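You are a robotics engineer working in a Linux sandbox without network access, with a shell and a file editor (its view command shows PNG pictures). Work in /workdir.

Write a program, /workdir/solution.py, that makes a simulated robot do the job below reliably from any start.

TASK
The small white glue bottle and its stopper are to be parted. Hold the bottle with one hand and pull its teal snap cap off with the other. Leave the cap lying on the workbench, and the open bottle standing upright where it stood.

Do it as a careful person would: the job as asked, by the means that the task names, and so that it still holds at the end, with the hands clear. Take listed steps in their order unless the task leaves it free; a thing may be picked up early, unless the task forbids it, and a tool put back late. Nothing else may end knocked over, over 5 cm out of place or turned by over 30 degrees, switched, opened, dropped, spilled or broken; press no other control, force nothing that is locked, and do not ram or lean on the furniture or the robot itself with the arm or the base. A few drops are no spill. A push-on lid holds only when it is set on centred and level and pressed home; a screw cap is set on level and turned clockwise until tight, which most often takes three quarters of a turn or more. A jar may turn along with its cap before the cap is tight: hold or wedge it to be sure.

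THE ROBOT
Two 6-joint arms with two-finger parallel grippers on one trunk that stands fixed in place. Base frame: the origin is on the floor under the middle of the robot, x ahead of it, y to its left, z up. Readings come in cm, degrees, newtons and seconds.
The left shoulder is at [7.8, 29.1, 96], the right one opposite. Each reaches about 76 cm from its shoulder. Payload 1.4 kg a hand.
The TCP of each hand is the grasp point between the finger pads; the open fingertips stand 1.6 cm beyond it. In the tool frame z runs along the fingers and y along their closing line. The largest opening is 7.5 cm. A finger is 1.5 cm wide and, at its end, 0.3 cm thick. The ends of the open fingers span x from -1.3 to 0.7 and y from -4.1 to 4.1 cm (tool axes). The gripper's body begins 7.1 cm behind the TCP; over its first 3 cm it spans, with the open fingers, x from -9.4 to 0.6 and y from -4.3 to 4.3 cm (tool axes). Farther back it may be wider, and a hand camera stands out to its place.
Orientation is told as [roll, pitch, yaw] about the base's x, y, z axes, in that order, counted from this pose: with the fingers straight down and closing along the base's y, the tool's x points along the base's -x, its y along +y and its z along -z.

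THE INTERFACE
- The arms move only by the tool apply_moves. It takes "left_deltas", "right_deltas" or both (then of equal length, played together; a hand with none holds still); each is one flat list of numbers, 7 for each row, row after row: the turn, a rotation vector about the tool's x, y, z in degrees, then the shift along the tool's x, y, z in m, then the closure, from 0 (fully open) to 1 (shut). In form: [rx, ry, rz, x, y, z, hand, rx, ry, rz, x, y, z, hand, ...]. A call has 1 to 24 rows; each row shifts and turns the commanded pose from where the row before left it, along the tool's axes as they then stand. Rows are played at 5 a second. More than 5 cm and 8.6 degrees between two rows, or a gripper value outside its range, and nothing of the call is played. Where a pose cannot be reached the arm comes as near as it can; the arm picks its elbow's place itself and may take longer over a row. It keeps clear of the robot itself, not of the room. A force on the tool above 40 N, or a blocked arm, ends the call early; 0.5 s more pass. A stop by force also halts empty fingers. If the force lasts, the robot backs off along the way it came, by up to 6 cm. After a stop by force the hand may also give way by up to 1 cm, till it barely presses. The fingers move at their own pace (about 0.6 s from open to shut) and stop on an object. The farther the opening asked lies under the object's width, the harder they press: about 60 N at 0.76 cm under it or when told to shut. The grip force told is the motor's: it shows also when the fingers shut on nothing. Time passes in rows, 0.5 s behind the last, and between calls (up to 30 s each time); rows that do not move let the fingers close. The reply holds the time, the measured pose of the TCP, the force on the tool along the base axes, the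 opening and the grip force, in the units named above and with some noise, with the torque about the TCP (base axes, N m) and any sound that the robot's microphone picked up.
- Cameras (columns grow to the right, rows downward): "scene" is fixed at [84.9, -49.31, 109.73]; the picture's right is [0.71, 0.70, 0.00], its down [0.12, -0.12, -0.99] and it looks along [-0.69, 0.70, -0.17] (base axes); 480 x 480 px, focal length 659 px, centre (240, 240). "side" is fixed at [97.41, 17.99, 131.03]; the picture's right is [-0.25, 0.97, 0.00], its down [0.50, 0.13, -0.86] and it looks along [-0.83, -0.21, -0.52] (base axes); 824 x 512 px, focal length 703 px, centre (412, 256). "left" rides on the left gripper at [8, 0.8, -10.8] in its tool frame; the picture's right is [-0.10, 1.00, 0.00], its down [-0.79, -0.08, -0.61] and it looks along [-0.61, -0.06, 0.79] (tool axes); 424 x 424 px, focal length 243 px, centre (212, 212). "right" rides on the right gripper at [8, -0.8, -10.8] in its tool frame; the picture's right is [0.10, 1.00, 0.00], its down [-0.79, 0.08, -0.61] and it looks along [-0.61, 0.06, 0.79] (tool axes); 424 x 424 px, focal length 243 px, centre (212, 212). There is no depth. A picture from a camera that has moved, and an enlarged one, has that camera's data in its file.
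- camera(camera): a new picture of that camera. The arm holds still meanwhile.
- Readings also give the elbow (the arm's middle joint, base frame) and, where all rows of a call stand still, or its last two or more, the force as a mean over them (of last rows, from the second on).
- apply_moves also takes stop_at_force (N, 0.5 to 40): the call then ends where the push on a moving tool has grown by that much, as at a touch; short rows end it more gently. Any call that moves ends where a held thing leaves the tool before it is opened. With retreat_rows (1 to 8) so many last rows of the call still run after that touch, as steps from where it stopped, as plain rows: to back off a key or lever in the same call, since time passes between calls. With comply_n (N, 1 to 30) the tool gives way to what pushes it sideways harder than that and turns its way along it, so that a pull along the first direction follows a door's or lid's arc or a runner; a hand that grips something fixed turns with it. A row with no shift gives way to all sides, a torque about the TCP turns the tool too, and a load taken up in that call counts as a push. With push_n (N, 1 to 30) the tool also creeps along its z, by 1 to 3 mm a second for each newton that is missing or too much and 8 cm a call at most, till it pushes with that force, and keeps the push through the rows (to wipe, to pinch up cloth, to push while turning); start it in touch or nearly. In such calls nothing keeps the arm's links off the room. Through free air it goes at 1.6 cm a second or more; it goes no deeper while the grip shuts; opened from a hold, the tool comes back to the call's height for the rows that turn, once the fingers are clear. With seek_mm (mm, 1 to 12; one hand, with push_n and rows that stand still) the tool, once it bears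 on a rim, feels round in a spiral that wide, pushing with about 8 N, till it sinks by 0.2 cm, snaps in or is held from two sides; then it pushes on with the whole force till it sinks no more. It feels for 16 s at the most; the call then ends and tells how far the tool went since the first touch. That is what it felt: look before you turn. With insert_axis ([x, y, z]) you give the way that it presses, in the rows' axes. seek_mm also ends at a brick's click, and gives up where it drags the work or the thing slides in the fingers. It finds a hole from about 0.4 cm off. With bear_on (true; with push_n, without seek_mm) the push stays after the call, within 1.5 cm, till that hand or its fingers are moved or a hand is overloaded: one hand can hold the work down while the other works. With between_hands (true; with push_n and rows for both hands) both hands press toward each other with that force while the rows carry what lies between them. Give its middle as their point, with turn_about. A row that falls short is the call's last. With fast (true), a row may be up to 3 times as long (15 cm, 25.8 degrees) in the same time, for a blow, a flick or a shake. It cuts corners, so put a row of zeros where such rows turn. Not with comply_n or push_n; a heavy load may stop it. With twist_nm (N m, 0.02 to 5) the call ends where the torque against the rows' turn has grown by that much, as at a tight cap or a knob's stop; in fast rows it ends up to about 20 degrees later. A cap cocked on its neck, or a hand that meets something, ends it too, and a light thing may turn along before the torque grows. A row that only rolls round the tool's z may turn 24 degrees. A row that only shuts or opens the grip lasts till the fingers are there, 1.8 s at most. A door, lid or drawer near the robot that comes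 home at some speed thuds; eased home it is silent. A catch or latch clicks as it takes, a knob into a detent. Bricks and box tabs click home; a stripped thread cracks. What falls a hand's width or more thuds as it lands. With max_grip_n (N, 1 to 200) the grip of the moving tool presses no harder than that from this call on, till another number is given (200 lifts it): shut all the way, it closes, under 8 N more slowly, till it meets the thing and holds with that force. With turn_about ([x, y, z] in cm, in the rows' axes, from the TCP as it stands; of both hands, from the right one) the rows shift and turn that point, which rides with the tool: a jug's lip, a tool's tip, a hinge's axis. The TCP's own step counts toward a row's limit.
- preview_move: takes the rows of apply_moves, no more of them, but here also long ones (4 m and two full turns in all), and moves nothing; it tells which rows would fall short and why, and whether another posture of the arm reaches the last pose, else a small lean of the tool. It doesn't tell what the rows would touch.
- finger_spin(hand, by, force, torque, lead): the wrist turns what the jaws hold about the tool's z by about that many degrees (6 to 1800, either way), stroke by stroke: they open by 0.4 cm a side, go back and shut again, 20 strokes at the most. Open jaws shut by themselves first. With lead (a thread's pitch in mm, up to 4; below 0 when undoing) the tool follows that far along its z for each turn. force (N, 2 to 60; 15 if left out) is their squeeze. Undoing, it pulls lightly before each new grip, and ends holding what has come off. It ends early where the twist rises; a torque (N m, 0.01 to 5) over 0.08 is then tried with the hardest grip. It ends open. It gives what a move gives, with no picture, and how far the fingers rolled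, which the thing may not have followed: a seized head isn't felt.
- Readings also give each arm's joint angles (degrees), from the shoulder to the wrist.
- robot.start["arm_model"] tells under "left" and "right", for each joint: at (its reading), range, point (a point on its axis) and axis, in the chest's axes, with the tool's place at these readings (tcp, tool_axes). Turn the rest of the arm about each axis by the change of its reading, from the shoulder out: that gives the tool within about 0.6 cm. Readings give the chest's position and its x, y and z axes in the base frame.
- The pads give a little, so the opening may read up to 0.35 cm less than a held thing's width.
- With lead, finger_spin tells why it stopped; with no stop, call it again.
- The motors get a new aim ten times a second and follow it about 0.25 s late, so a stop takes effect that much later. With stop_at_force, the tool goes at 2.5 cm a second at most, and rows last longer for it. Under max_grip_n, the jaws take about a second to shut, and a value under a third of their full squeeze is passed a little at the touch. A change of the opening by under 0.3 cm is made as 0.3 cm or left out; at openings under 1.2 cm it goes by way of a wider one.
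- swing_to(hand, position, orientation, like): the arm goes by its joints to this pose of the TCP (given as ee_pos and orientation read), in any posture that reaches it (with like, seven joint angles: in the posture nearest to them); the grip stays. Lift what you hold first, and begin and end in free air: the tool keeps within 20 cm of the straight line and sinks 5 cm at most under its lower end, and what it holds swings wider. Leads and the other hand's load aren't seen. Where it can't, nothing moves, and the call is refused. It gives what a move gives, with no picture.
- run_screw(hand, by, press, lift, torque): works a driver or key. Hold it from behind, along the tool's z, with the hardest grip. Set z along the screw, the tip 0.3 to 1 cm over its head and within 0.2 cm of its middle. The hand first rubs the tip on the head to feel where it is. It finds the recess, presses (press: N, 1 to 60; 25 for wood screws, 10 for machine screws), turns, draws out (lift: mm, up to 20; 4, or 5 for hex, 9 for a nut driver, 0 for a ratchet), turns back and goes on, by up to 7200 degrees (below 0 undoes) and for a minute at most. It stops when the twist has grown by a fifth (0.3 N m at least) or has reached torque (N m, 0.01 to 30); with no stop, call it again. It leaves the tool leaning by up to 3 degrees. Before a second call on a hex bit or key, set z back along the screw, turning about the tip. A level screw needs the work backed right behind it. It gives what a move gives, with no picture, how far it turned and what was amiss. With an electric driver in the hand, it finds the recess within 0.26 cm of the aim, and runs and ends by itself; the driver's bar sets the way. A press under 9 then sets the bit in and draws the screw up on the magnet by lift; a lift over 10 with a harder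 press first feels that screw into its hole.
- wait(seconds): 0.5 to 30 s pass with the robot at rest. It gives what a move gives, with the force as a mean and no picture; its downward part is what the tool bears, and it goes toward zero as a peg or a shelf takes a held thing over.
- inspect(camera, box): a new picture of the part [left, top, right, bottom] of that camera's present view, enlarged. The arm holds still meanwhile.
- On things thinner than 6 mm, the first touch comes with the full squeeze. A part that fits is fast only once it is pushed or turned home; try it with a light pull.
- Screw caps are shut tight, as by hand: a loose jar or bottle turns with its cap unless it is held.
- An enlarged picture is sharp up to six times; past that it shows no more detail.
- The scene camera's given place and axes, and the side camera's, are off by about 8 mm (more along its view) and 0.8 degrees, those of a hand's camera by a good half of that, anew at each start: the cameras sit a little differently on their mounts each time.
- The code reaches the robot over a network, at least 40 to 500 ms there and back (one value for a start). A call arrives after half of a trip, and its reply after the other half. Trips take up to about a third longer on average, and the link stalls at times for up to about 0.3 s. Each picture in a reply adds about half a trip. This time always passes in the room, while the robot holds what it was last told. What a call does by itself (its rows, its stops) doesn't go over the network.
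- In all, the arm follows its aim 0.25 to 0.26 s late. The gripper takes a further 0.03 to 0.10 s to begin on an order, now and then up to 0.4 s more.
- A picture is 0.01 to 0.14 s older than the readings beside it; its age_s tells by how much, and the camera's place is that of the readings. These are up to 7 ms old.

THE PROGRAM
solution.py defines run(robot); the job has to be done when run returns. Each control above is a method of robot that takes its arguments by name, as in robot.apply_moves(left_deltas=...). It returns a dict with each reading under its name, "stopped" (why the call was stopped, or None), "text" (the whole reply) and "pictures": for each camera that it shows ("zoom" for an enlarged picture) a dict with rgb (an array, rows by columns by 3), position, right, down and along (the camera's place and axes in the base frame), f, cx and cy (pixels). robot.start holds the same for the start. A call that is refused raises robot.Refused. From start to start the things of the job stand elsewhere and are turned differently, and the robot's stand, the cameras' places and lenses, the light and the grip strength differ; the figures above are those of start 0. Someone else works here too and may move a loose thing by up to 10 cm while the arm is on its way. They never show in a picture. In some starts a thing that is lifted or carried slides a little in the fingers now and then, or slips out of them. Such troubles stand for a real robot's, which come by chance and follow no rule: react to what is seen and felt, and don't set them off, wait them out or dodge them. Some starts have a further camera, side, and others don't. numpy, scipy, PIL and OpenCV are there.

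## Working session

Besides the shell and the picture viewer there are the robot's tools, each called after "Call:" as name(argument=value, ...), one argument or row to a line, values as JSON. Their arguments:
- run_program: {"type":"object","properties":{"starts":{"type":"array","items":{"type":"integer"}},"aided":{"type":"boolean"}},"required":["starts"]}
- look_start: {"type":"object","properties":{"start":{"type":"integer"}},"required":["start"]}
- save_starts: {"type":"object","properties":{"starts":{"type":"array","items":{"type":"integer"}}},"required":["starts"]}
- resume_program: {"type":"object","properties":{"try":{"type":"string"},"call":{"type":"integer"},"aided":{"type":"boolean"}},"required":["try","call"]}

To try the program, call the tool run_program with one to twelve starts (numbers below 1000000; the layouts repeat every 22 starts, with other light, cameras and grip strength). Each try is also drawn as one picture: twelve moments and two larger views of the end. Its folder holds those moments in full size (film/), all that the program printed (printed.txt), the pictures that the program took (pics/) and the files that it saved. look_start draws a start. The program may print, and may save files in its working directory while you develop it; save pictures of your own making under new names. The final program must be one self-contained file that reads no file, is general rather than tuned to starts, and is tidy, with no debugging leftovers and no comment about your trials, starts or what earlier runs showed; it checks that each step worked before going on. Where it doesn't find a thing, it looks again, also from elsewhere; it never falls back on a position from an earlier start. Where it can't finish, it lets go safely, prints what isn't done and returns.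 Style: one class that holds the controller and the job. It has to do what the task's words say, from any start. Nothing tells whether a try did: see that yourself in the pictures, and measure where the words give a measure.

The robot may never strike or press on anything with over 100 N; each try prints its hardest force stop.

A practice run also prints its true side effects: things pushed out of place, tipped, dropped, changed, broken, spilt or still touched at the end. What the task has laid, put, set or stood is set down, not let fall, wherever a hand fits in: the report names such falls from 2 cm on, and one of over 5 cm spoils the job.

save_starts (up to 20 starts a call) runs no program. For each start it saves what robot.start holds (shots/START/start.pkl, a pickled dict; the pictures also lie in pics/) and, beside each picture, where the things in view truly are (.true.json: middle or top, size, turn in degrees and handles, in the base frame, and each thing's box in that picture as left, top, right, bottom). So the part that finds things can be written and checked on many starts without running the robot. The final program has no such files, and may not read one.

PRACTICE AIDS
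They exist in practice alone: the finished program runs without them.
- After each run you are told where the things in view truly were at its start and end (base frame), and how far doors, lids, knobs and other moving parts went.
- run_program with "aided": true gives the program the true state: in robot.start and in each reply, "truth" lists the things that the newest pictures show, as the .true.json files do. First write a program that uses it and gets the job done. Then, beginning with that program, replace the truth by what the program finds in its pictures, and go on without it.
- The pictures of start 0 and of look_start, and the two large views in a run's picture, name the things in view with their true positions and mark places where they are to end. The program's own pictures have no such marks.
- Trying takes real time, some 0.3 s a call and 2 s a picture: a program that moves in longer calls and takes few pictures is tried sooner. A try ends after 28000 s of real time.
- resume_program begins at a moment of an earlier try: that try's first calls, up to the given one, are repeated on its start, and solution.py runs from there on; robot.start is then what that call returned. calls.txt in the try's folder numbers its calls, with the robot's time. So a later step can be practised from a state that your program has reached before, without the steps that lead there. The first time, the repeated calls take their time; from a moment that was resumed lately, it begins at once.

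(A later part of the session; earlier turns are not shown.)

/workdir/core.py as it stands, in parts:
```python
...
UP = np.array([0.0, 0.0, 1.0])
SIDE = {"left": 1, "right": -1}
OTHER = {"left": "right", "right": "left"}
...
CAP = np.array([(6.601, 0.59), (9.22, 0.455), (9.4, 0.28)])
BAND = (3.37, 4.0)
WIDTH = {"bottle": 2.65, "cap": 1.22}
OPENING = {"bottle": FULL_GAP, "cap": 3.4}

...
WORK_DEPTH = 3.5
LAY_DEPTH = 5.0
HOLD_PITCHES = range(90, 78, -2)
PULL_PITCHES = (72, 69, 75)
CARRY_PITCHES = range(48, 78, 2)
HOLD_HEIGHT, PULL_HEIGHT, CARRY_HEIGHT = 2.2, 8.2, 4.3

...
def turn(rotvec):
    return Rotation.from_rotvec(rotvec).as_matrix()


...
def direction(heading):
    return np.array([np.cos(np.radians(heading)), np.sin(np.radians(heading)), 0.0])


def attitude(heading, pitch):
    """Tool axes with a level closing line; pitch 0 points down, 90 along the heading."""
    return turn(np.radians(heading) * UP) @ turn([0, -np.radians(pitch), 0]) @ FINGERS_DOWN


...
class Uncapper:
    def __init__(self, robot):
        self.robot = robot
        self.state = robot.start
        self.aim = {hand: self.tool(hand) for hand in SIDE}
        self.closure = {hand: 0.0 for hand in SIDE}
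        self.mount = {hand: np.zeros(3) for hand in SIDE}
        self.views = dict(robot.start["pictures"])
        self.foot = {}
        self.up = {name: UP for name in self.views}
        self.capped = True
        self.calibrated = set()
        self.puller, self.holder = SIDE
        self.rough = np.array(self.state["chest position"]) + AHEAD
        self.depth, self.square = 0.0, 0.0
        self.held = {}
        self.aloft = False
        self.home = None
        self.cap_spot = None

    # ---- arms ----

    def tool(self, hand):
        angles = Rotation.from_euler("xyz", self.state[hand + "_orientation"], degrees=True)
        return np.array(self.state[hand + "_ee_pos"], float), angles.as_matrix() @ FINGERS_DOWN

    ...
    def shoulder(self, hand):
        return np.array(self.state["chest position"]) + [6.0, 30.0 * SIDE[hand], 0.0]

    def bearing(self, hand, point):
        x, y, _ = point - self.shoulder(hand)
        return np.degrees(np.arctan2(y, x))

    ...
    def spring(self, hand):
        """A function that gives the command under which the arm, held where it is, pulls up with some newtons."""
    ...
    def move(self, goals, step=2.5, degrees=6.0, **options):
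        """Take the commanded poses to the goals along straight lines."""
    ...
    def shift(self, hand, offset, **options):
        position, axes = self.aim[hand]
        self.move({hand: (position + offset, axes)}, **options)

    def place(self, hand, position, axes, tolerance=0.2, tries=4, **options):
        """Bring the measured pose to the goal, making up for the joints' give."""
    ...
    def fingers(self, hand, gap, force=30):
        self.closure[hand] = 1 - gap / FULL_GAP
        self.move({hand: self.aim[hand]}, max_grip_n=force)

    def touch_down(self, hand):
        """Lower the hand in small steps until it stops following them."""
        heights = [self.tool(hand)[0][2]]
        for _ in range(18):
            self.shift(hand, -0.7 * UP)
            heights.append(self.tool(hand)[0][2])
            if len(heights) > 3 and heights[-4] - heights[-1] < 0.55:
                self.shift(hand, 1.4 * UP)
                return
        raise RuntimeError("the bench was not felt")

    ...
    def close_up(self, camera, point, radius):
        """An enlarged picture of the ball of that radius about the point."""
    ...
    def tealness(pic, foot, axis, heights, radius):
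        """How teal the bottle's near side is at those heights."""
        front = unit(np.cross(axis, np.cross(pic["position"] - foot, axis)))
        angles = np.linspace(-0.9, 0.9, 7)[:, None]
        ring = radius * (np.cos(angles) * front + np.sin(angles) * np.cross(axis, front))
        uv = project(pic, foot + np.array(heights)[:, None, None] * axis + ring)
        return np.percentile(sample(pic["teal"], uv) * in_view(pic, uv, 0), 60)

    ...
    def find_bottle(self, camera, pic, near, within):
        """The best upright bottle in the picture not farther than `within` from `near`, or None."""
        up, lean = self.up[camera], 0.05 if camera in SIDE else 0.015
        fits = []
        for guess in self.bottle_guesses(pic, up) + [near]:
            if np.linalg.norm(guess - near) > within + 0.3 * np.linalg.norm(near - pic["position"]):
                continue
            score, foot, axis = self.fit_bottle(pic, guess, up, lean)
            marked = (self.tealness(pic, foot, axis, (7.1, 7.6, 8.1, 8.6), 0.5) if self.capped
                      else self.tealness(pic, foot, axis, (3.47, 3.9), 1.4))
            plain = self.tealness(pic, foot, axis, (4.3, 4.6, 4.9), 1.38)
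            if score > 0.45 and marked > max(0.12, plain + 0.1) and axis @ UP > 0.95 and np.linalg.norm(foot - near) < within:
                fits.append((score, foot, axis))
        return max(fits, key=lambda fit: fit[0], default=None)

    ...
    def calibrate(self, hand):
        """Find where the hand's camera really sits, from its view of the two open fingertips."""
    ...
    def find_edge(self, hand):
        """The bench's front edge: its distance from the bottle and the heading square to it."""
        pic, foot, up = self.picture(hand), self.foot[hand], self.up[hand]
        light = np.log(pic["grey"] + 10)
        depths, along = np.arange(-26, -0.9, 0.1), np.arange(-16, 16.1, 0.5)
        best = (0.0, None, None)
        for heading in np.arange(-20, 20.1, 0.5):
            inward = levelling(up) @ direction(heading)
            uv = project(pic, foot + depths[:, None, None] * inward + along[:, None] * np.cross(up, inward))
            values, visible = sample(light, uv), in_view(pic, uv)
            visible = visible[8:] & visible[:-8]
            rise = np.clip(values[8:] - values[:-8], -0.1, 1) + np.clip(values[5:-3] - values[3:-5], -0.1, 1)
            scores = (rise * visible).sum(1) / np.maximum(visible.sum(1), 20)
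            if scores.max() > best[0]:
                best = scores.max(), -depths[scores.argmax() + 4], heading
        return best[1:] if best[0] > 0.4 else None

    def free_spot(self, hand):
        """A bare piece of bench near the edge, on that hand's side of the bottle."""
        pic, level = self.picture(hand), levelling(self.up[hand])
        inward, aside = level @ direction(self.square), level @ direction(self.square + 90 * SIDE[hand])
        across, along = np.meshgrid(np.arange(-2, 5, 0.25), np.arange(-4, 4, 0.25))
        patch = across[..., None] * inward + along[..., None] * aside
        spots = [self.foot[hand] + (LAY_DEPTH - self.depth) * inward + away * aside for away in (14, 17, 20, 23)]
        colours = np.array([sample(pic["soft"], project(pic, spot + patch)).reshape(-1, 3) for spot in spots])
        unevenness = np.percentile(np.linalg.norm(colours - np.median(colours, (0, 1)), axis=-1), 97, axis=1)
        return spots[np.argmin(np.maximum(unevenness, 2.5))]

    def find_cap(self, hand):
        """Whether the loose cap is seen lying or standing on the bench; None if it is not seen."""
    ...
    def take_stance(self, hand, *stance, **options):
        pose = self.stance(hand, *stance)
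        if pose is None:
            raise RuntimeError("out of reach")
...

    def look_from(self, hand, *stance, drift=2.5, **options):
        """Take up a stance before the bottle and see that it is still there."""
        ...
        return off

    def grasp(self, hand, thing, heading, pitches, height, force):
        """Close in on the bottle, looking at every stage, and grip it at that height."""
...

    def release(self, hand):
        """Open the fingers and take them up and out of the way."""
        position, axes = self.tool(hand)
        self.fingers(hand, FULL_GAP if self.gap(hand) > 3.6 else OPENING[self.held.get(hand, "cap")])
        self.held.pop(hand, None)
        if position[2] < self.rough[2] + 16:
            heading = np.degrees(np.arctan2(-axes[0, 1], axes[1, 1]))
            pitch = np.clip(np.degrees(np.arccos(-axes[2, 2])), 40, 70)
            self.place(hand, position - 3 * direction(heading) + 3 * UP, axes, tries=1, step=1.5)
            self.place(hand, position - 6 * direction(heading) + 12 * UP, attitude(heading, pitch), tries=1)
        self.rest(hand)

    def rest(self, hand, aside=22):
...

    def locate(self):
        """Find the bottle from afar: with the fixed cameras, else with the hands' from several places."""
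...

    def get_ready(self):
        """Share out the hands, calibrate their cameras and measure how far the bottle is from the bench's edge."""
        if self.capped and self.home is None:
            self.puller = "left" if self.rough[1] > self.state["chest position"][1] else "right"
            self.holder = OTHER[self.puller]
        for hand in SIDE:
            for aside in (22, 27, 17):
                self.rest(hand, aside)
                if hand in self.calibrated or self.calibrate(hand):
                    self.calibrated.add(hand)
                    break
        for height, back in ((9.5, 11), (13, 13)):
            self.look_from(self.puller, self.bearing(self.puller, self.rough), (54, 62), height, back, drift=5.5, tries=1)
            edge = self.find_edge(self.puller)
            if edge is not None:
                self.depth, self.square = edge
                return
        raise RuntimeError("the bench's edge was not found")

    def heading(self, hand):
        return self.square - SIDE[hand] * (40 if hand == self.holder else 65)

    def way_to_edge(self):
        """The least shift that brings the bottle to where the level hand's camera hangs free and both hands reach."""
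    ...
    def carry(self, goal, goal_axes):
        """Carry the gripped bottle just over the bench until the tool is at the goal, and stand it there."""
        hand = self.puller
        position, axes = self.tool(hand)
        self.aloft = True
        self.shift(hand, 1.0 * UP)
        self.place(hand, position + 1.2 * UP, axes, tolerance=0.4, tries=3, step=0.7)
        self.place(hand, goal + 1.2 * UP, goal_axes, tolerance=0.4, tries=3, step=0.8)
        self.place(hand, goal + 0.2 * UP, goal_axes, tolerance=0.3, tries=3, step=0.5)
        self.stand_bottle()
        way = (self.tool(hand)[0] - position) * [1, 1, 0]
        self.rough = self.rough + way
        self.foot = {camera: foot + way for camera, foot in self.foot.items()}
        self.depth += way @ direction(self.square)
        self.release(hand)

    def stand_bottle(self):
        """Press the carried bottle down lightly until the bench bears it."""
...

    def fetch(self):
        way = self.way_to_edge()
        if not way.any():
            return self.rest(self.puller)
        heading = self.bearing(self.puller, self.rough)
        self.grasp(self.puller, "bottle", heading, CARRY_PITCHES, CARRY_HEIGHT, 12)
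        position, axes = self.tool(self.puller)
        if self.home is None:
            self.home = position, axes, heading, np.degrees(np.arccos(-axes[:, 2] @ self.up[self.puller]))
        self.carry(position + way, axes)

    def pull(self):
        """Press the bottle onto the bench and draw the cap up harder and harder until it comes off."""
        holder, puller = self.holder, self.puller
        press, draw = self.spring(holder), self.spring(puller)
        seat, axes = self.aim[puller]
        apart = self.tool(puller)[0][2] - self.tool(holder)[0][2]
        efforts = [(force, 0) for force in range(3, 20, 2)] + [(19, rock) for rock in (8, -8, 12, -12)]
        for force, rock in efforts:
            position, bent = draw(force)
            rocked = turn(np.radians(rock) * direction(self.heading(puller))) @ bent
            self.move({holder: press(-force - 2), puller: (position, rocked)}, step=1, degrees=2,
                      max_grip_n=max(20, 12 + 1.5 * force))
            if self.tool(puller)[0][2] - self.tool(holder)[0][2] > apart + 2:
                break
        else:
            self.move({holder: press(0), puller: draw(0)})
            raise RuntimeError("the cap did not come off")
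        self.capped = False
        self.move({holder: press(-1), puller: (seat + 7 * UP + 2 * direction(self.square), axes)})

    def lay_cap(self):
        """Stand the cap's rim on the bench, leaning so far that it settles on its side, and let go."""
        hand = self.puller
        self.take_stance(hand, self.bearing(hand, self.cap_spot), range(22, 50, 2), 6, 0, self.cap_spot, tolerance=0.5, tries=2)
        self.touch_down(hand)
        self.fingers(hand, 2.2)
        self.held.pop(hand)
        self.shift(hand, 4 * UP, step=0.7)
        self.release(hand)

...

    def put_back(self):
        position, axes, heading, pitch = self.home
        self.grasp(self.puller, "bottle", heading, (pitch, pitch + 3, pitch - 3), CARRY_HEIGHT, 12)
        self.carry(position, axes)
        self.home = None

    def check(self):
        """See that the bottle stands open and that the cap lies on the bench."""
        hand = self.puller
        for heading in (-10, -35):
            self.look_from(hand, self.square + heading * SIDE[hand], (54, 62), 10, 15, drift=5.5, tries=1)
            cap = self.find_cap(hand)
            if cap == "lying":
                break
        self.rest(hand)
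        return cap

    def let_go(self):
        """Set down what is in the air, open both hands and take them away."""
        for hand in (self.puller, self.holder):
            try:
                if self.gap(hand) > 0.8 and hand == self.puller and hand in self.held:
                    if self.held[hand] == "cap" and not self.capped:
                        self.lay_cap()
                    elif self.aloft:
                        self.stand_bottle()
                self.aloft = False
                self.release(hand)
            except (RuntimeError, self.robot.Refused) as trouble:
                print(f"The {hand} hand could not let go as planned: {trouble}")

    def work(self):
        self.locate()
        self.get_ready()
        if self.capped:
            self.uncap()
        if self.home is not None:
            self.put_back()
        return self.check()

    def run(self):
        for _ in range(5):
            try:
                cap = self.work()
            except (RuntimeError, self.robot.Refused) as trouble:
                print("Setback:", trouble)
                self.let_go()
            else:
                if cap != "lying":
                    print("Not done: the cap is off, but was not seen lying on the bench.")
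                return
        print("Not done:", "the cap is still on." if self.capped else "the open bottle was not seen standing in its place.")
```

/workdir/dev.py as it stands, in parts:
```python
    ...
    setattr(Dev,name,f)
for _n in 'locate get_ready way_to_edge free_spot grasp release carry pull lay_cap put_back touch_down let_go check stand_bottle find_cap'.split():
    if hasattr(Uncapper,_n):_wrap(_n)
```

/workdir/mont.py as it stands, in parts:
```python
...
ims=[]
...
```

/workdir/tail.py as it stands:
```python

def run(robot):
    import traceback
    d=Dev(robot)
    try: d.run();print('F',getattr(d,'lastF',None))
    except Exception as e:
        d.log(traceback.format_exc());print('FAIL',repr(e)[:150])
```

View /workdir/runs/013_start7/film.png

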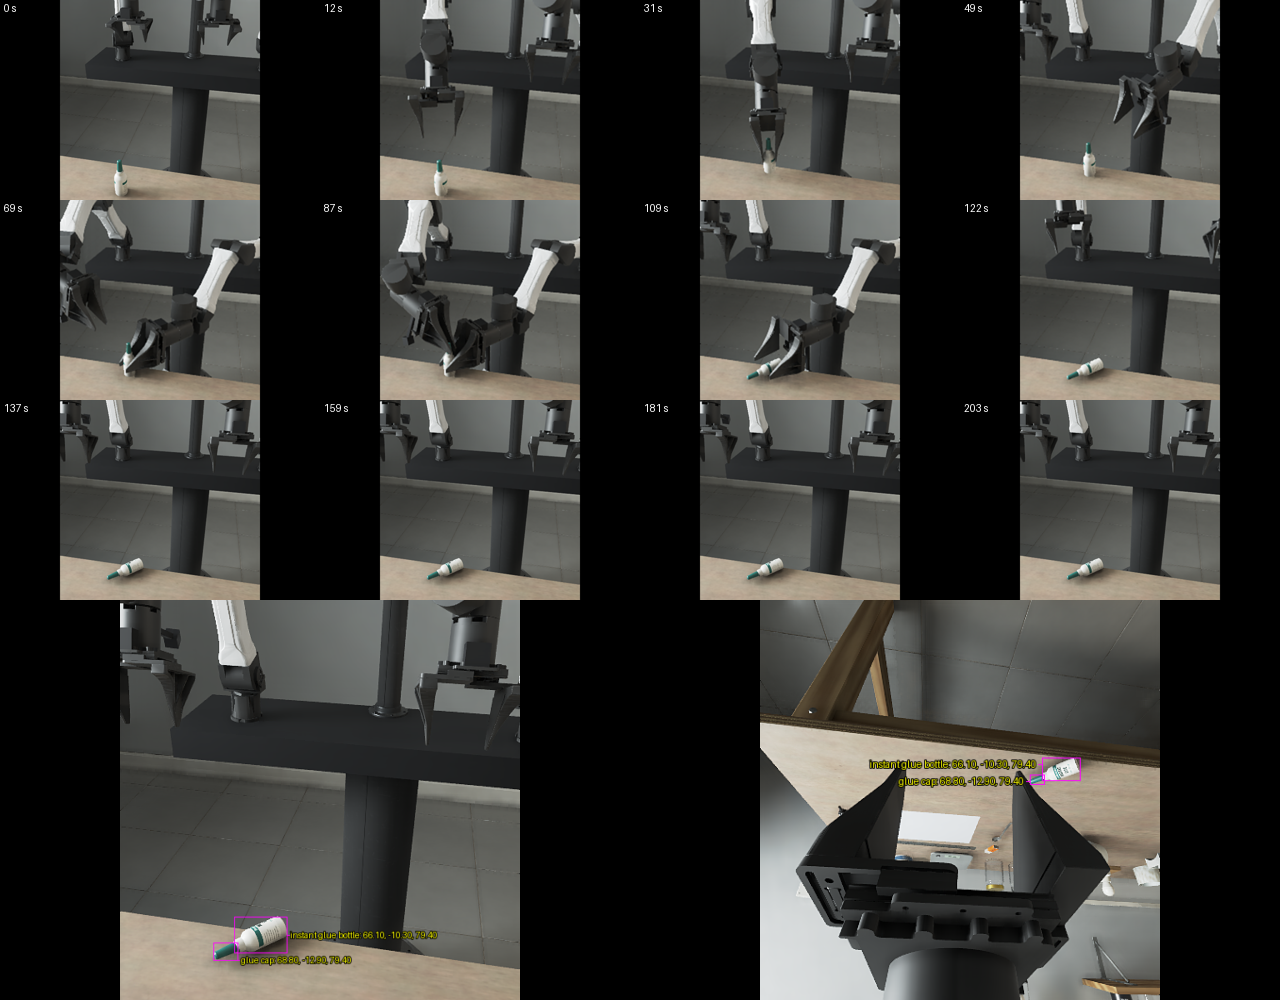

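```bash
cd /workdir && cut -c1-190 runs/013_start17/log.txt | sed -n '/== pull/,/== release/p' 
```

```text
== pull
mv r t81 [65.79  3.45 81.12] lag [1.89 0.97 6.4 ] [ 4.5 -9.1 -0.2] F [-3.0, -0.8, 5.1] gap 2.7 17.3 q5 -59.7 
mv l t81 [67.73  3.33 85.88] lag [-0.66  0.4  -2.11] [1.  3.2 0.5] F [2.6, 0.1, -2.9] gap 1.22 18.2 q5 2.5 
mv r t83 [65.79  3.45 80.99] lag [2.89 1.47 8.77] [  6.4 -12.8  -0.1] F [-1.7, -1.6, 7.7] gap 2.7 17.7 q5 -59.5 
mv l t83 [67.75  3.34 85.95] lag [-1.06  0.65 -4.02] [1.9 6.  1.2] F [4.8, -1.3, -4.9] gap 1.22 17.8 q5 1.9 
mv r t84 [65.74  3.44 80.82] lag [ 3.97  2.02 11.04] [  8.1 -16.4  -0.1] F [-2.0, -1.0, 9.5] gap 2.7 24.6 q5 -59.3 
mv l t84 [67.79  3.37 86.  ] lag [-1.37  0.91 -5.97] [2.9 8.8 1.8] F [-5.0, 1.3, -7.0] gap 1.22 19.6 q5 2.0 
mv r t86 [65.72  3.49 80.61] lag [ 5.19  2.69 13.19] [  9.9 -19.9   0. ] F [-0.6, -0.6, 11.3] gap 2.7 24.6 q5 -59.1 
mv l t86 [67.8   3.35 86.08] lag [-1.63  1.09 -7.9 ] [ 3.9 11.8  2.4] F [-0.7, 0.7, -9.0] gap 1.18 24.6 q5 2.2 
mv r t87 [65.71  3.45 80.46] lag [ 6.54  3.33 15.32] [ 11.8 -23.7   0. ] F [-3.8, -1.9, 14.0] gap 2.7 24.6 q5 -59.1 
mv l t87 [67.87  3.37 86.14] lag [-1.77  1.3  -9.85] [ 4.7 14.7  3.1] F [0.7, 0.7, -11.0] gap 1.18 24.7 q5 2.0 
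mv r t88 [65.69  3.44 80.32] lag [ 7.99  4.06 17.35] [ 13.6 -27.4   0.1] F [0.2, 0.4, 14.5] gap 2.7 29.7 q5 -58.9 
mv l t88 [67.9   3.36 86.25] lag [ -1.85   1.45 -11.78] [ 5.5 17.4  3.8] F [14.4, -2.5, -13.2] gap 1.18 29.8 q5 1.5 
mv r t90 [65.61  3.4  80.03] lag [ 9.48  4.8  19.13] [ 15.3 -30.7   0.1] F [-0.7, -0.2, 17.1] gap 2.7 30.2 q5 -58.6 
mv l t90 [67.98  3.39 86.28] lag [ -1.81   1.63 -13.78] [ 6.2 20.2  4.5] F [1.9, 0.5, -14.4] gap 1.18 29.6 q5 1.2 
mv r t91 [65.61  3.4  79.91] lag [10.33  5.23 20.03] [ 16.2 -32.5   0.1] F [-0.2, 0.3, 15.7] gap 2.7 30.3 q5 -58.6  heard:pop
mv l t91 [ 69.93   1.94 102.93] lag [0.19 0.3  0.83] [-0.3 -0.9  0.8] F [6.0, -1.4, 2.7] gap 1.18 29.2 q5 -11.6  heard:pop
mv r t94 [65.69  3.25 81.35] lag [ 0.2  -0.04  1.42] [ 0.5 -1.6 -0.2] F [-7.4, -4.4, 5.7] gap 2.7 29.6 q5 -59.8 
mv l t94 [69.4   3.28 93.57] lag [-0.2   0.01  1.49] [-1.  -3.3 -0.5] F [-3.0, 1.9, 2.0] gap 1.18 29.7 q5 23.7 
== lay_cap
mv l t97 [70.57 16.95 84.07] lag [ 0.45 -0.56  1.41] [-0.9 -3.5 -1.2] F [2.6, -0.2, 1.1] gap 1.18 29.9 q5 27.2 
mv l t98 [69.63 17.57 82.56] lag [ 0.16 -0.52 -0.17] [-1.2 -2.  -0.7] F [3.5, 0.0, -0.8] gap 1.18 30.0 q5 27.8 
  placed [-0.29  0.04 -1.58]
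== touch_down left
mv l t99 [69.72 17.61 82.26] lag [ 0.25 -0.48  0.23] [-1.2 -2.3 -0.6] F [5.2, -1.2, 0.6] gap 1.18 30.0 q5 26.7 
mv l t100 [69.84 17.59 82.16] lag [ 0.37 -0.5   0.83] [-1.3 -2.7 -0.6] F [3.5, -0.8, 0.8] gap 1.18 30.1 q5 25.9 
mv l t100 [69.94 17.55 82.  ] lag [ 0.47 -0.54  1.37] [-1.4 -3.1 -0.6] F [0.3, 0.1, 1.3] gap 1.18 29.2 q5 25.0 
mv l t102 [70.08 17.55 81.69] lag [ 0.61 -0.54  1.76] [-1.4 -3.3 -0.6] F [-1.0, 0.6, 1.2] gap 1.18 29.3 q5 24.2 
mv l t102 [70.13 17.47 80.85] lag [ 0.66 -0.62  1.62] [-1.4 -3.3 -0.6] F [-1.3, 0.2, 1.9] gap 1.18 29.9 q5 23.3 
mv l t104 [70.17 17.5  79.99] lag [ 0.7  -0.59  1.46] [-1.4 -3.2 -0.7] F [-3.3, -0.2, 1.0] gap 1.18 30.1 q5 22.5 
mv l t104 [70.21 17.49 79.4 ] lag [ 0.74 -0.6   1.57] [-1.4 -3.1 -0.6] F [-6.9, 1.4, 2.9] gap 1.18 29.6 q5 21.8 
mv l t105 [70.51 17.45 79.36] lag [ 1.04 -0.64  2.23] [-1.5 -3.8 -0.7] F [-0.8, -1.2, 2.7] gap 1.18 29.5 q5 20.7 
mv l t106 [70.64 17.45 79.34] lag [ 1.17 -0.64  2.91] [-1.6 -4.2 -0.7] F [-8.0, 1.0, 4.6] gap 1.18 29.6 q5 20.2 
mv l t107 [70.91 17.38 79.3 ] lag [ 1.44 -0.71  3.57] [-1.7 -4.9 -0.7] F [-9.0, 1.6, 5.1] gap 1.18 29.3 q5 19.2 
mv l t108 [70.92 17.39 79.32] lag [ 1.45 -0.7   2.19] [-1.8 -5.  -0.7] F [-2.1, -0.4, 2.7] gap 1.18 29.7 q5 19.1 
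mv l t110 [70.76 17.44 79.22] lag [ 1.29 -0.65  2.09] [-1.7 -4.5 -0.6] F [1.0, -0.6, 1.9] gap 2.18 0.1 q5 19.6 
mv l t112 [69.53 17.69 80.14] lag [ 0.06 -0.4  -0.99] [-1.1 -1.3 -0.6] F [-0.6, -0.4, -2.5] gap 2.18 0.0 q5 25.3 
== release left
```

```bash
cd /workdir; grep -h -A1 "EDGE\|== free_spot" runs/013_start*/log.txt | grep -v "^--\|==" | tr '\n' ' ' | sed 's/np.float64//g'; echo; grep -h "^FIT" runs/013_start{1,2,3,4,17}/log.txt | cut -c1-150 | sed 's/array//g' | head -60
```

```text
EDGE ((4.299999999999692), (0.5))   -> [62.64 18.44 78.27] EDGE ((8.39999999999975), (-2.0))   -> [69.77 17.7  78.15] EDGE ((9.79999999999977), (1.0))   -> [57.29 22.33 78.69] EDGE ((9.79999999999977), (-1.5))   -> [ 61.95 -26.54  79.1 ] EDGE ((9.399999999999764), (1.0))   -> [ 58.32 -22.24  79.68] EDGE ((9.499999999999766), (-1.5))   -> [ 67.43 -22.84  78.76] 
FIT 1 scene ('0.74', ([63.12,  4.38, 77.83]), 'd', ([ 1.12,  4.35, -0.17]), ([ 0. , -0.4]), 'teal 0.47 0.05 -0.01')
FIT 2 scene ('0.88', ([62.32,  4.45, 77.07]), 'd', ([-0.78,  0.06, -0.76]), ([ 0.2, -0.1]), 'teal 0.51 0.24 -0.01')
FIT 5 left ('0.78', ([62.06,  4.44, 77.95]), 'd', ([-0.11, -0.13,  0.87]), ([ 1.7, -1.4]), 'teal 0.39 0.41 -0.00')
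FIT 8 right ('0.88', ([61.45,  5.88, 80.03]), 'd', ([-0.82,  1.29,  2.96]), ([ 0.5, -1.7]), 'teal 0.46 0.40 0.00')
FIT 9 right ('0.97', ([60.41,  5.39, 79.82]), 'd', ([-0.92, -0.45, -0.21]), ([ 2. , -1.2]), 'teal 0.47 0.40 0.01')
FIT 10 right ('0.88', ([60.41,  5.38, 79.72]), 'd', ([-0.01, -0.04, -0.1 ]), ([ 1.8, -1.5]), 'teal 0.44 0.37 0.03')
FIT 11 right ('0.77', ([60.64,  5.59, 79.78]), 'd', ([0.13, 0.13, 0.06]), ([ 0.8, -2.5]), 'teal 0.37 0.35 0.01')
FIT 12 left ('0.99', ([61.93,  4.77, 78.11]), 'd', ([-0.25,  0.28,  0.16]), ([ 0.3, -1.9]), 'teal 0.37 0.40 0.01')
FIT 13 left ('1.00', ([61.82,  4.48, 78.22]), 'd', ([-0.14, -0.25,  0.11]), ([-0. , -1.5]), 'teal 0.35 0.39 0.02')
FIT 14 left ('1.00', ([61.86,  4.6 , 78.26]), 'd', ([0.03, 0.12, 0.05]), ([-0.1, -1.5]), 'teal 0.34 0.39 0.01')
FIT 15 left ('0.96', ([61.91,  4.56, 78.28]), 'd', ([0.03, 0.03, 0.01]), ([-0.3, -0.7]), 'teal 0.31 0.35 0.01')
FIT 16 left ('0.94', ([61.39,  4.82, 78.14]), 'd', ([-0.61,  0.31, -0.14]), ([-1.3, -0.1]), 'teal 0.02 0.38 0.00')
FIT 1 scene ('0.90', ([61.03, 10.42, 77.2 ]), 'd', ([-0.97, 10.43, -0.78]), ([-0.1,  0.1]), 'teal 0.45 0.20 -0.03')
FIT 2 scene ('0.93', ([61.43, 10.05, 77.56]), 'd', ([ 0.37, -0.41,  0.36]), ([-0.3, -0.4]), 'teal 0.49 0.41 -0.03')
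FIT 5 left ('0.90', ([62.53,  8.2 , 78.84]), 'd', ([ 1.14, -1.82,  1.28]), ([0.5, 0.4]), 'teal 0.30 0.23 -0.29')
FIT 7 left ('0.82', ([62.13,  8.43, 78.98]), 'd', ([-0.59,  0.25,  0.14]), ([-1.7,  0.6]), 'teal 0.31 0.27 -0.29')
FIT 8 left ('0.90', ([62.39,  8.13, 78.73]), 'd', ([ 0.39, -0.3 , -0.24]), ([-0.2,  0.6]), 'teal 0.28 0.24 -0.28')
FIT 9 left ('1.00', ([62.32,  8.31, 78.62]), 'd', ([-0.04,  0.13, -0.11]), ([0.1, 0. ]), 'teal 0.22 0.24 -0.25')
FIT 10 left ('0.94', ([62.33,  8.41, 78.61]), 'd', ([-0.01,  0.07, -0.02]), ([-0.1, -0.3]), 'teal 0.24 0.28 -0.26')
FIT 12 right ('0.90', ([56.13,  9.18, 78.09]), 'd', ([ 1.14, -0.66,  0.53]), ([0.9, 1.3]), 'teal 0.41 0.38 -0.01')
FIT 13 right ('0.95', ([55.88,  8.53, 78.05]), 'd', ([-0.14, -0.58, -0.05]), ([2.1, 2. ]), 'teal 0.41 0.36 -0.01')
FIT 14 right ('0.87', ([55.83,  8.5 , 77.98]), 'd', ([-0.07, -0.04, -0.06]), ([1.9, 1.9]), 'teal 0.40 0.31 -0.12')
FIT 15 right ('0.80', ([56.16,  9.  , 78.3 ]), 'd', ([0.22, 0.38, 0.32]), ([0.6, 0.5]), 'teal 0.36 0.26 -0.13')
FIT 16 right ('0.82', ([56.12,  9.11, 78.29]), 'd', ([-0.05,  0.11, -0.02]), ([0.5, 0.4]), 'teal 0.35 0.27 -0.14')
FIT 17 left ('0.92', ([56.02,  8.18, 78.37]), 'd', ([ 0.05, -0.17, -0.23]), ([-0.1, -0.8]), 'teal 0.30 0.29 -0.22')
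FIT 18 left ('1.00', ([55.87,  8.24, 78.53]), 'd', ([-0.14,  0.05,  0.16]), ([-0.1, -1. ]), 'teal 0.26 0.29 -0.23')
FIT 19 left ('1.00', ([55.8 ,  8.1 , 78.53]), 'd', ([-0.09, -0.12,  0.  ]), ([-0.3, -0.9]), 'teal 0.22 0.26 -0.22')
FIT 20 left ('1.00', ([55.79,  8.1 , 78.56]), 'd', ([-0.03,  0.02,  0.02]), ([-0.5, -0.5]), 'teal 0.21 0.30 -0.24')
FIT 21 left ('0.94', ([55.52,  8.42, 78.96]), 'd', ([-0.3 ,  0.4 ,  0.41]), ([-0.8,  0.4]), 'teal -0.30 0.28 -0.22')
FIT 22 left ('0.93', ([55.48,  8.58, 78.81]), 'd', ([-0.03,  0.16, -0.15]), ([-0.8,  0.4]), 'teal -0.11 0.27 -0.23')
FIT 23 left ('0.97', ([55.65,  8.45, 78.71]), 'd', ([ 0.08, -0.08, -0.1 ]), ([-1.8,  0.9]), 'teal -0.10 0.27 -0.18')
FIT 24 left ('0.96', ([55.73,  8.4 , 78.66]), 'd', ([ 0.11, -0.07, -0.05]), ([-1.4,  0.7]), 'teal -0.10 0.29 -0.19')
FIT 25 left ('0.92', ([61.54,  8.59, 79.16]), 'd', ([-0.62,  0.21,  0.49]), ([-1.1,  0.7]), 'teal -0.13 0.25 -0.21')
FIT 1 scene ('0.81', ([ 67.45, -13.74,  78.51]), 'd', ([  5.44, -13.74,   0.51]), ([ 0. , -0.1]), 'teal 0.45 0.24 -0.05')
FIT 2 scene ('0.84', ([ 67.47, -13.75,  78.51]), 'd', ([0.04, 0.  , 0.  ]), ([0.2, 0.2]), 'teal 0.49 0.37 -0.05')
FIT 5 right ('0.93', ([ 67.17, -12.12,  80.2 ]), 'd', ([-0.19,  1.53,  1.68]), ([ 1.2, -1.2]), 'teal 0.38 0.31 -0.06')
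FIT 7 right ('0.98', ([ 67.44, -11.92,  79.94]), 'd', ([ 0.25,  0.14, -0.26]), ([ 1. , -1.8]), 'teal 0.39 0.31 -0.08')
FIT 8 right ('0.88', ([ 67.22, -12.07,  79.7 ]), 'd', ([-0.22, -0.16, -0.24]), ([ 1.1, -1.8]), 'teal 0.37 0.29 -0.08')
FIT 9 right ('0.96', ([ 67.13, -12.42,  79.57]), 'd', ([-0.09, -0.33, -0.12]), ([ 1. , -1.7]), 'teal 0.33 0.28 -0.20')
FIT 10 right ('0.95', ([ 67.12, -12.58,  79.45]), 'd', ([ 0.01, -0.12, -0.13]), ([ 1.3, -1.3]), 'teal 0.31 0.30 -0.13')
FIT 12 left ('0.77', ([ 61.07, -13.65,  78.58]), 'd', ([ 0.16, -0.21,  0.06]), ([-0.8, -2.8]), 'teal 0.35 0.40 -0.01')
FIT 13 left ('0.77', ([ 60.58, -13.11,  78.76]), 'd', ([-0.5 ,  0.43,  0.17]), ([-0.9, -4. ]), 'teal 0.29 0.36 -0.00')
FIT 14 left ('0.76', ([ 60.58, -13.13,  78.68]), 'd', ([-0.03, -0.01, -0.07]), ([-1.2, -3.8]), 'teal 0.29 0.33 -0.00')
FIT 15 left ('0.84', ([ 60.68, -13.21,  78.75]), 'd', ([ 0.12, -0.07,  0.07]), ([-1. , -3.8]), 'teal 0.29 0.32 0.00')
FIT 16 right ('0.86', ([ 60.26, -12.96,  79.73]), 'd', ([-0.55, -0.39,  0.28]), ([-2.3, -0.5]), 'teal 0.48 0.29 -0.07')
FIT 17 right ('0.96', ([ 59.87, -13.39,  79.66]), 'd', ([-0.45, -0.45, -0.07]), ([-3. , -0.8]), 'teal 0.46 -0.01 -0.07')
FIT 18 right ('0.91', ([ 60.2 , -13.12,  79.73]), 'd', ([0.3 , 0.24, 0.06]), ([-3.4, -1. ]), 'teal 0.32 0.25 -0.00')
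FIT 19 right ('0.94', ([ 60.23, -12.77,  79.65]), 'd', ([-0.02,  0.3 , -0.08]), ([-4. , -1.6]), 'teal 0.43 0.21 -0.07')
FIT 20 right ('0.94', ([ 60.33, -12.09,  80.4 ]), 'd', ([0.05, 0.54, 0.75]), ([-4.5, -3.2]), 'teal -0.12 0.32 -0.07')
FIT 21 right ('0.95', ([ 60.27, -12.42,  80.06]), 'd', ([-0.08, -0.35, -0.34]), ([-4.7, -3.3]), 'teal -0.06 0.30 -0.07')
FIT 22 right ('0.96', ([ 60.29, -12.56,  79.84]), 'd', ([ 0.07, -0.11, -0.21]), ([-4.1, -3.1]), 'teal -0.07 0.31 -0.08')
FIT 23 right ('0.95', ([ 60.43, -12.57,  79.67]), 'd', ([ 0.16,  0.01, -0.17]), ([-3.8, -2.8]), 'teal -0.06 0.32 -0.11')
FIT 24 right ('0.93', ([ 66.93, -12.01,  80.68]), 'd', ([-0.79,  0.45,  1.  ]), ([-4.9, -3.2]), 'teal -0.08 0.30 -0.08')
FIT 1 scene ('0.87', ([61.59, -8.07, 78.46]), 'd', ([-0.41, -8.09,  0.46]), ([ 0.1, -0.2]), 'teal 0.38 0.00 -0.08')
FIT 2 scene ('0.74', ([62.52, -7.85, 79.05]), 'd', ([0.93, 0.19, 0.59]), ([ 0. , -0.3]), 'teal 0.40 -0.08 -0.08')
FIT 5 right ('0.90', ([62.75, -8.09, 79.28]), 'd', ([ 0.08, -0.05,  0.22]), ([-1.8,  2.2]), 'teal 0.44 0.39 0.00')
FIT 7 right ('0.91', ([62.82, -8.02, 79.3 ]), 'd', ([0.03, 0.09, 0.02]), ([-2.2,  2.4]), 'teal 0.44 0.40 -0.00')
FIT 8 right ('0.81', ([62.57, -8.04, 79.11]), 'd', ([-0.24, -0.01, -0.19]), ([-2.2,  2.6]), 'teal 0.42 0.39 -0.00')
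FIT 9 right ('0.89', ([62.47, -8.1 , 79.02]), 'd', ([-0.07, -0.07, -0.08]), ([-1.8,  2.5]), 'teal 0.41 0.38 -0.13')
FIT 10 right ('0.95', ([62.48, -8.16, 78.98]), 'd', ([ 0.  , -0.05, -0.04]), ([-1.9,  2.6]), 'teal 0.40 0.39 -0.02')
```

```bash
cd /workdir && R=runs/013_start; python mont.py pics/a.png 400 4 ${R}1/fit_11_right.jpg ${R}1/fit_14_left.jpg ${R}2/fit_15_right.jpg ${R}2/fit_20_left.jpg ${R}3/fit_15_left.jpg ${R}3/fit_19_right.jpg $(grep -B40 "== pull" ${R}4/log.txt | grep FIT | tail -1 | awk -v R=${R}4 '{printf "%s/fit_%02d_%s.jpg",R,$2,$3}') $(grep -B40 "== pull" ${R}7/log.txt | grep FIT | tail -1 | awk -v R=${R}7 '{printf "%s/fit_%02d_%s.jpg",R,$2,$3}') $(grep -B40 "== pull" ${R}17/log.txt | grep FIT | tail -1 | awk -v R=${R}17 '{printf "%s/fit_%02d_%s.jpg",R,$2,$3}') $(ls ${R}17/pics/*left.png | tail -2 | sed 's/$/:r/') $(ls ${R}4/pics/*right.png | tail -1 | sed 's/$/:r/')
```

```text
(no output)
```

View /workdir/pics/a.png

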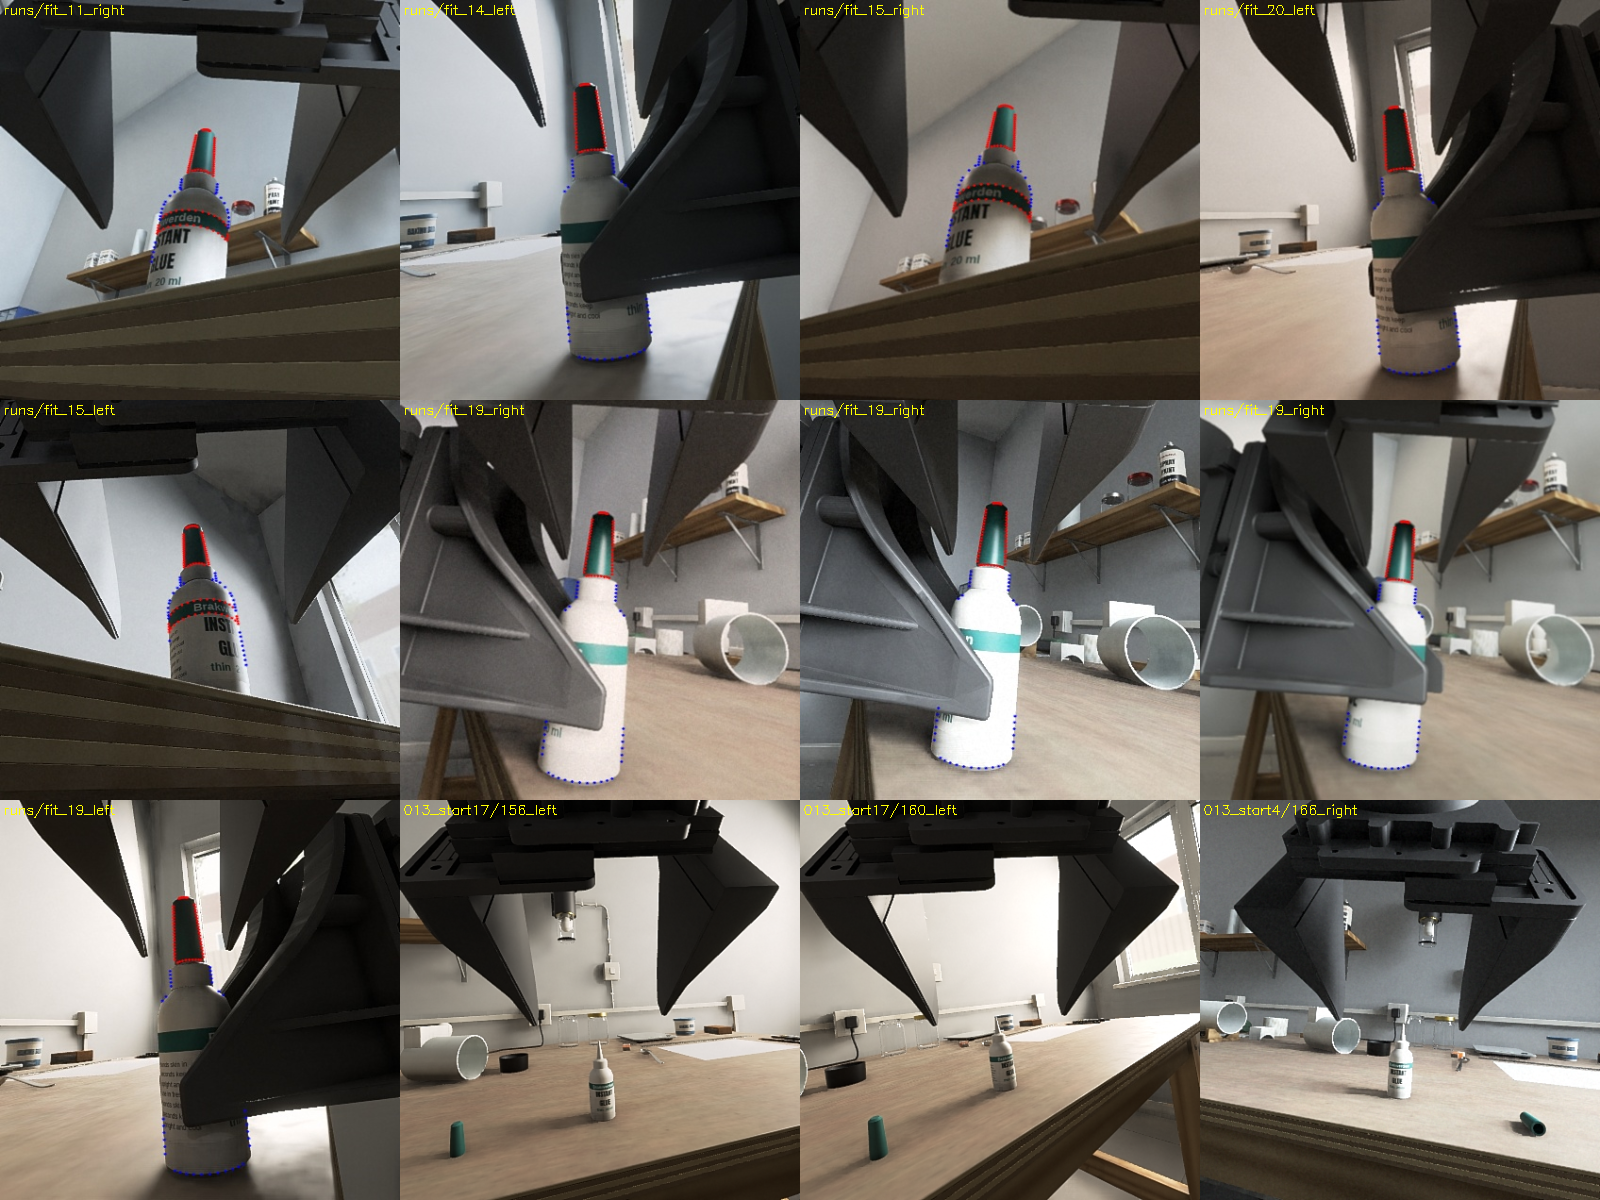

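```bash
cd /workdir && python - <<'E'
s=open('core.py').read()
def rep(a,b,n=1):
    global s
    assert s.count(a)>=1,a
    s=s.replace(a,b) if n==0 else s.replace(a,b,n)
def between(a,b,new):
    global s
    i=s.index(a);j=s.index(b,i);s=s[:i]+new+s[j:]
rep("LAY_DEPTH = 5.0","LAY_DEPTH = 4.0")
rep('''        self.cap_spot = None
''','''        self.cap_spot = None
        self.laid = None
''')
rep("if len(heights) > 3 and heights[-4] - heights[-1] < 0.55:","if len(heights) > 5 and heights[-4] - heights[-1] < 0.45:")
rep("return best[1:] if best[0] > 0.4 else None","return (best[1], best[2] * (abs(best[2]) > 7)) if best[0] > 0.4 else None")
rep('''        return spots[np.argmin(np.maximum(unevenness, 2.5))]''','''        stretch = np.linalg.norm(spots - self.shoulder(hand), axis=1)
        return spots[np.argmin(np.maximum(unevenness, 3.0) + 0.1 * stretch)]''')
between("    def get_ready","    def heading",'''    def get_ready(self):
        """Share out the hands and calibrate their cameras."""
        if self.capped and self.home is None:
            self.puller = "left" if self.rough[1] > self.state["chest position"][1] else "right"
            self.holder = OTHER[self.puller]
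        for hand in SIDE:
            for aside in (22, 27, 17):
                self.rest(hand, aside)
                if hand in self.calibrated or self.calibrate(hand):
                    self.calibrated.add(hand)
                    break

    def measure(self):
        """See that the bottle stands, and how far it is from the bench's edge."""
        for height, back in ((9.5, 11), (13, 13)):
            self.look_from(self.puller, self.bearing(self.puller, self.rough), (54, 62), height, back, drift=5.5, tries=1)
            edge = self.find_edge(self.puller)
            if edge is not None:
                self.depth, self.square = edge
                return
        raise RuntimeError("the bench's edge was not found")

''')
rep('''    def release(self, hand):
        """Open the fingers and take them up and out of the way."""''','''    def release(self, hand):
        """Open the fingers and take them up and back."""''')
rep('''attitude(heading, pitch), tries=1)
        self.rest(hand)
''','''attitude(heading, pitch), tries=1)
''')
between("    def fetch(self)","    def put_back",'''    def fetch(self):
        """Bring the bottle to where both hands can work on it."""
        for _ in range(3):
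            way = self.way_to_edge()
            if not way.any():
                return
            heading = self.bearing(self.puller, self.rough)
            self.grasp(self.puller, "bottle", heading, CARRY_PITCHES, CARRY_HEIGHT, 12)
            position, axes = self.tool(self.puller)
            if self.home is None:
                self.home = position, axes, heading, np.degrees(np.arccos(-axes[:, 2] @ self.up[self.puller]))
            self.carry(position + way, axes)
            self.measure()
        raise RuntimeError("the bottle could not be brought within reach of both hands")

    def apart(self):
        return self.tool(self.puller)[0][2] - self.tool(self.holder)[0][2]

    def pull(self):
        """Press the bottle onto the bench and draw the cap up harder and harder until it comes off."""
        holder, puller = self.holder, self.puller
        press, draw = self.spring(holder), self.spring(puller)
        (seat, axes), seated = self.aim[puller], self.apart()
        for force, rock in EFFORTS:
            before = self.apart()
            position, bent = draw(force)
            rocked = turn(np.radians(rock) * direction(self.heading(puller))) @ bent
            try:
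                self.move({holder: press(-force - 2), puller: (position, rocked)}, step=1, degrees=2,
                          max_grip_n=max(20, 12 + 1.5 * force))
            finally:
                self.capped = self.apart() < before + 2.5 and "pop" not in str(self.state.get("heard"))
            if not self.capped:
                self.move({holder: press(-1), puller: (seat + 7 * UP + 2 * direction(self.square), axes)})
                self.capped = self.apart() < seated + 4
                break
        if self.capped:
            self.move({holder: press(0), puller: draw(0)})
            raise RuntimeError("the cap did not come off")

    def lay_cap(self):
        """Stand the cap's rim on the bench, leaning so far that it settles on its side, and let go."""
        hand, heading = self.puller, self.bearing(self.puller, self.cap_spot)
        self.take_stance(hand, heading, range(22, 50, 2), 6, 0, self.cap_spot, tolerance=0.5, tries=2)
        self.touch_down(hand)
        self.shift(hand, 1.0 * direction(heading), step=0.5)
        self.laid = self.tool(hand), heading
        self.fingers(hand, 2.2)
        self.held.pop(hand)
        self.shift(hand, 4 * UP, step=0.7)
        self.release(hand)

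    def tip_cap(self):
        """Lay down a cap that stayed standing, with a nudge of the fingertips."""
        hand, ((position, axes), heading) = self.puller, self.laid
        axes = turn(np.radians(-12) * axes[:, 1]) @ axes
        self.closure[hand] = 0.92
        for ahead, height in ((-4, 6), (-4, 2.0), (1.5, 2.0), (1.0, 7)):
            self.place(hand, position + ahead * direction(heading) + height * UP, axes, tries=3, step=1.2)

    def uncap(self):
        self.fetch()
        self.rest(self.puller)
        self.cap_spot = self.free_spot(self.puller)
        self.grasp(self.holder, "bottle", self.heading(self.holder), HOLD_PITCHES, HOLD_HEIGHT, 20)
        self.grasp(self.puller, "cap", self.heading(self.puller), PULL_PITCHES, PULL_HEIGHT, 20)
        self.pull()
        self.lay_cap()
        self.release(self.holder)
        self.rest(self.holder)

''')
between("    def check(self)","    def let_go",'''    def check_bottle(self):
        hand = self.puller
        self.measure()
        pic = self.close_up(hand, self.foot[hand] + 4.7 * UP, 8.0)
        self.capped = self.tealness(pic, self.foot[hand], self.up[hand], CAP_HEIGHTS, 0.5) > 0.15
        if self.capped:
            raise RuntimeError("the cap is still on")

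    def check_cap(self):
        """Look for the cap, where it was laid and then more widely; True if it lies on the bench."""
        hand = self.puller
        for heading, height, back in ((-35, 10, 12), (-35, 10, 12), (0, 16, 20), (30, 14, 16), (-60, 14, 10)):
            self.take_stance(hand, self.square + heading * SIDE[hand], (54, 62), height, back, self.cap_spot, tries=1)
            cap = self.find_cap(hand)
            if cap == "lying":
                return True
            if cap == "standing" and self.laid is not None:
                self.tip_cap()
                self.closure[hand] = 0.0
        return False

''')
rep('''                self.release(hand)
            except''','''                self.release(hand)
                self.rest(hand)
            except''')
between("    def work(self)","        print(\"Not done:\", ",'''    def work(self):
        self.locate()
        self.get_ready()
        self.measure()
        if self.capped:
            self.uncap()
        if self.home is not None:
            self.put_back()
        self.check_bottle()
        if not self.check_cap():
            print("Not done: the cap is off, but was not seen lying on the bench.")
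        self.rest(self.puller)

    def run(self):
        for _ in range(5):
            try:
                return self.work()
            except (RuntimeError, self.robot.Refused) as trouble:
                print("Setback:", trouble)
                self.let_go()
''')
rep("(7.1, 7.6, 8.1, 8.6), 0.5)","CAP_HEIGHTS, 0.5)")
rep('''BAND = (3.37, 4.0)
''','''BAND = (3.37, 4.0)
CAP_HEIGHTS = (7.1, 7.6, 8.1, 8.6)
''')
rep('''HOLD_HEIGHT, PULL''','''EFFORTS = [(force, 0) for force in range(3, 20, 2)] + [(20, 8), (20, -8), (22, 10), (22, -10)]
HOLD_HEIGHT, PULL''')
open('core.py','w').write(s)
d=open('dev.py').read()
d=d.replace("stand_bottle find_cap","stand_bottle find_cap tip_cap check_bottle check_cap measure")
open('dev.py','w').write(d)
E
cat core.py dev.py tail.py > solution.py; python -c "import solution"
```

```text
(no output)
```

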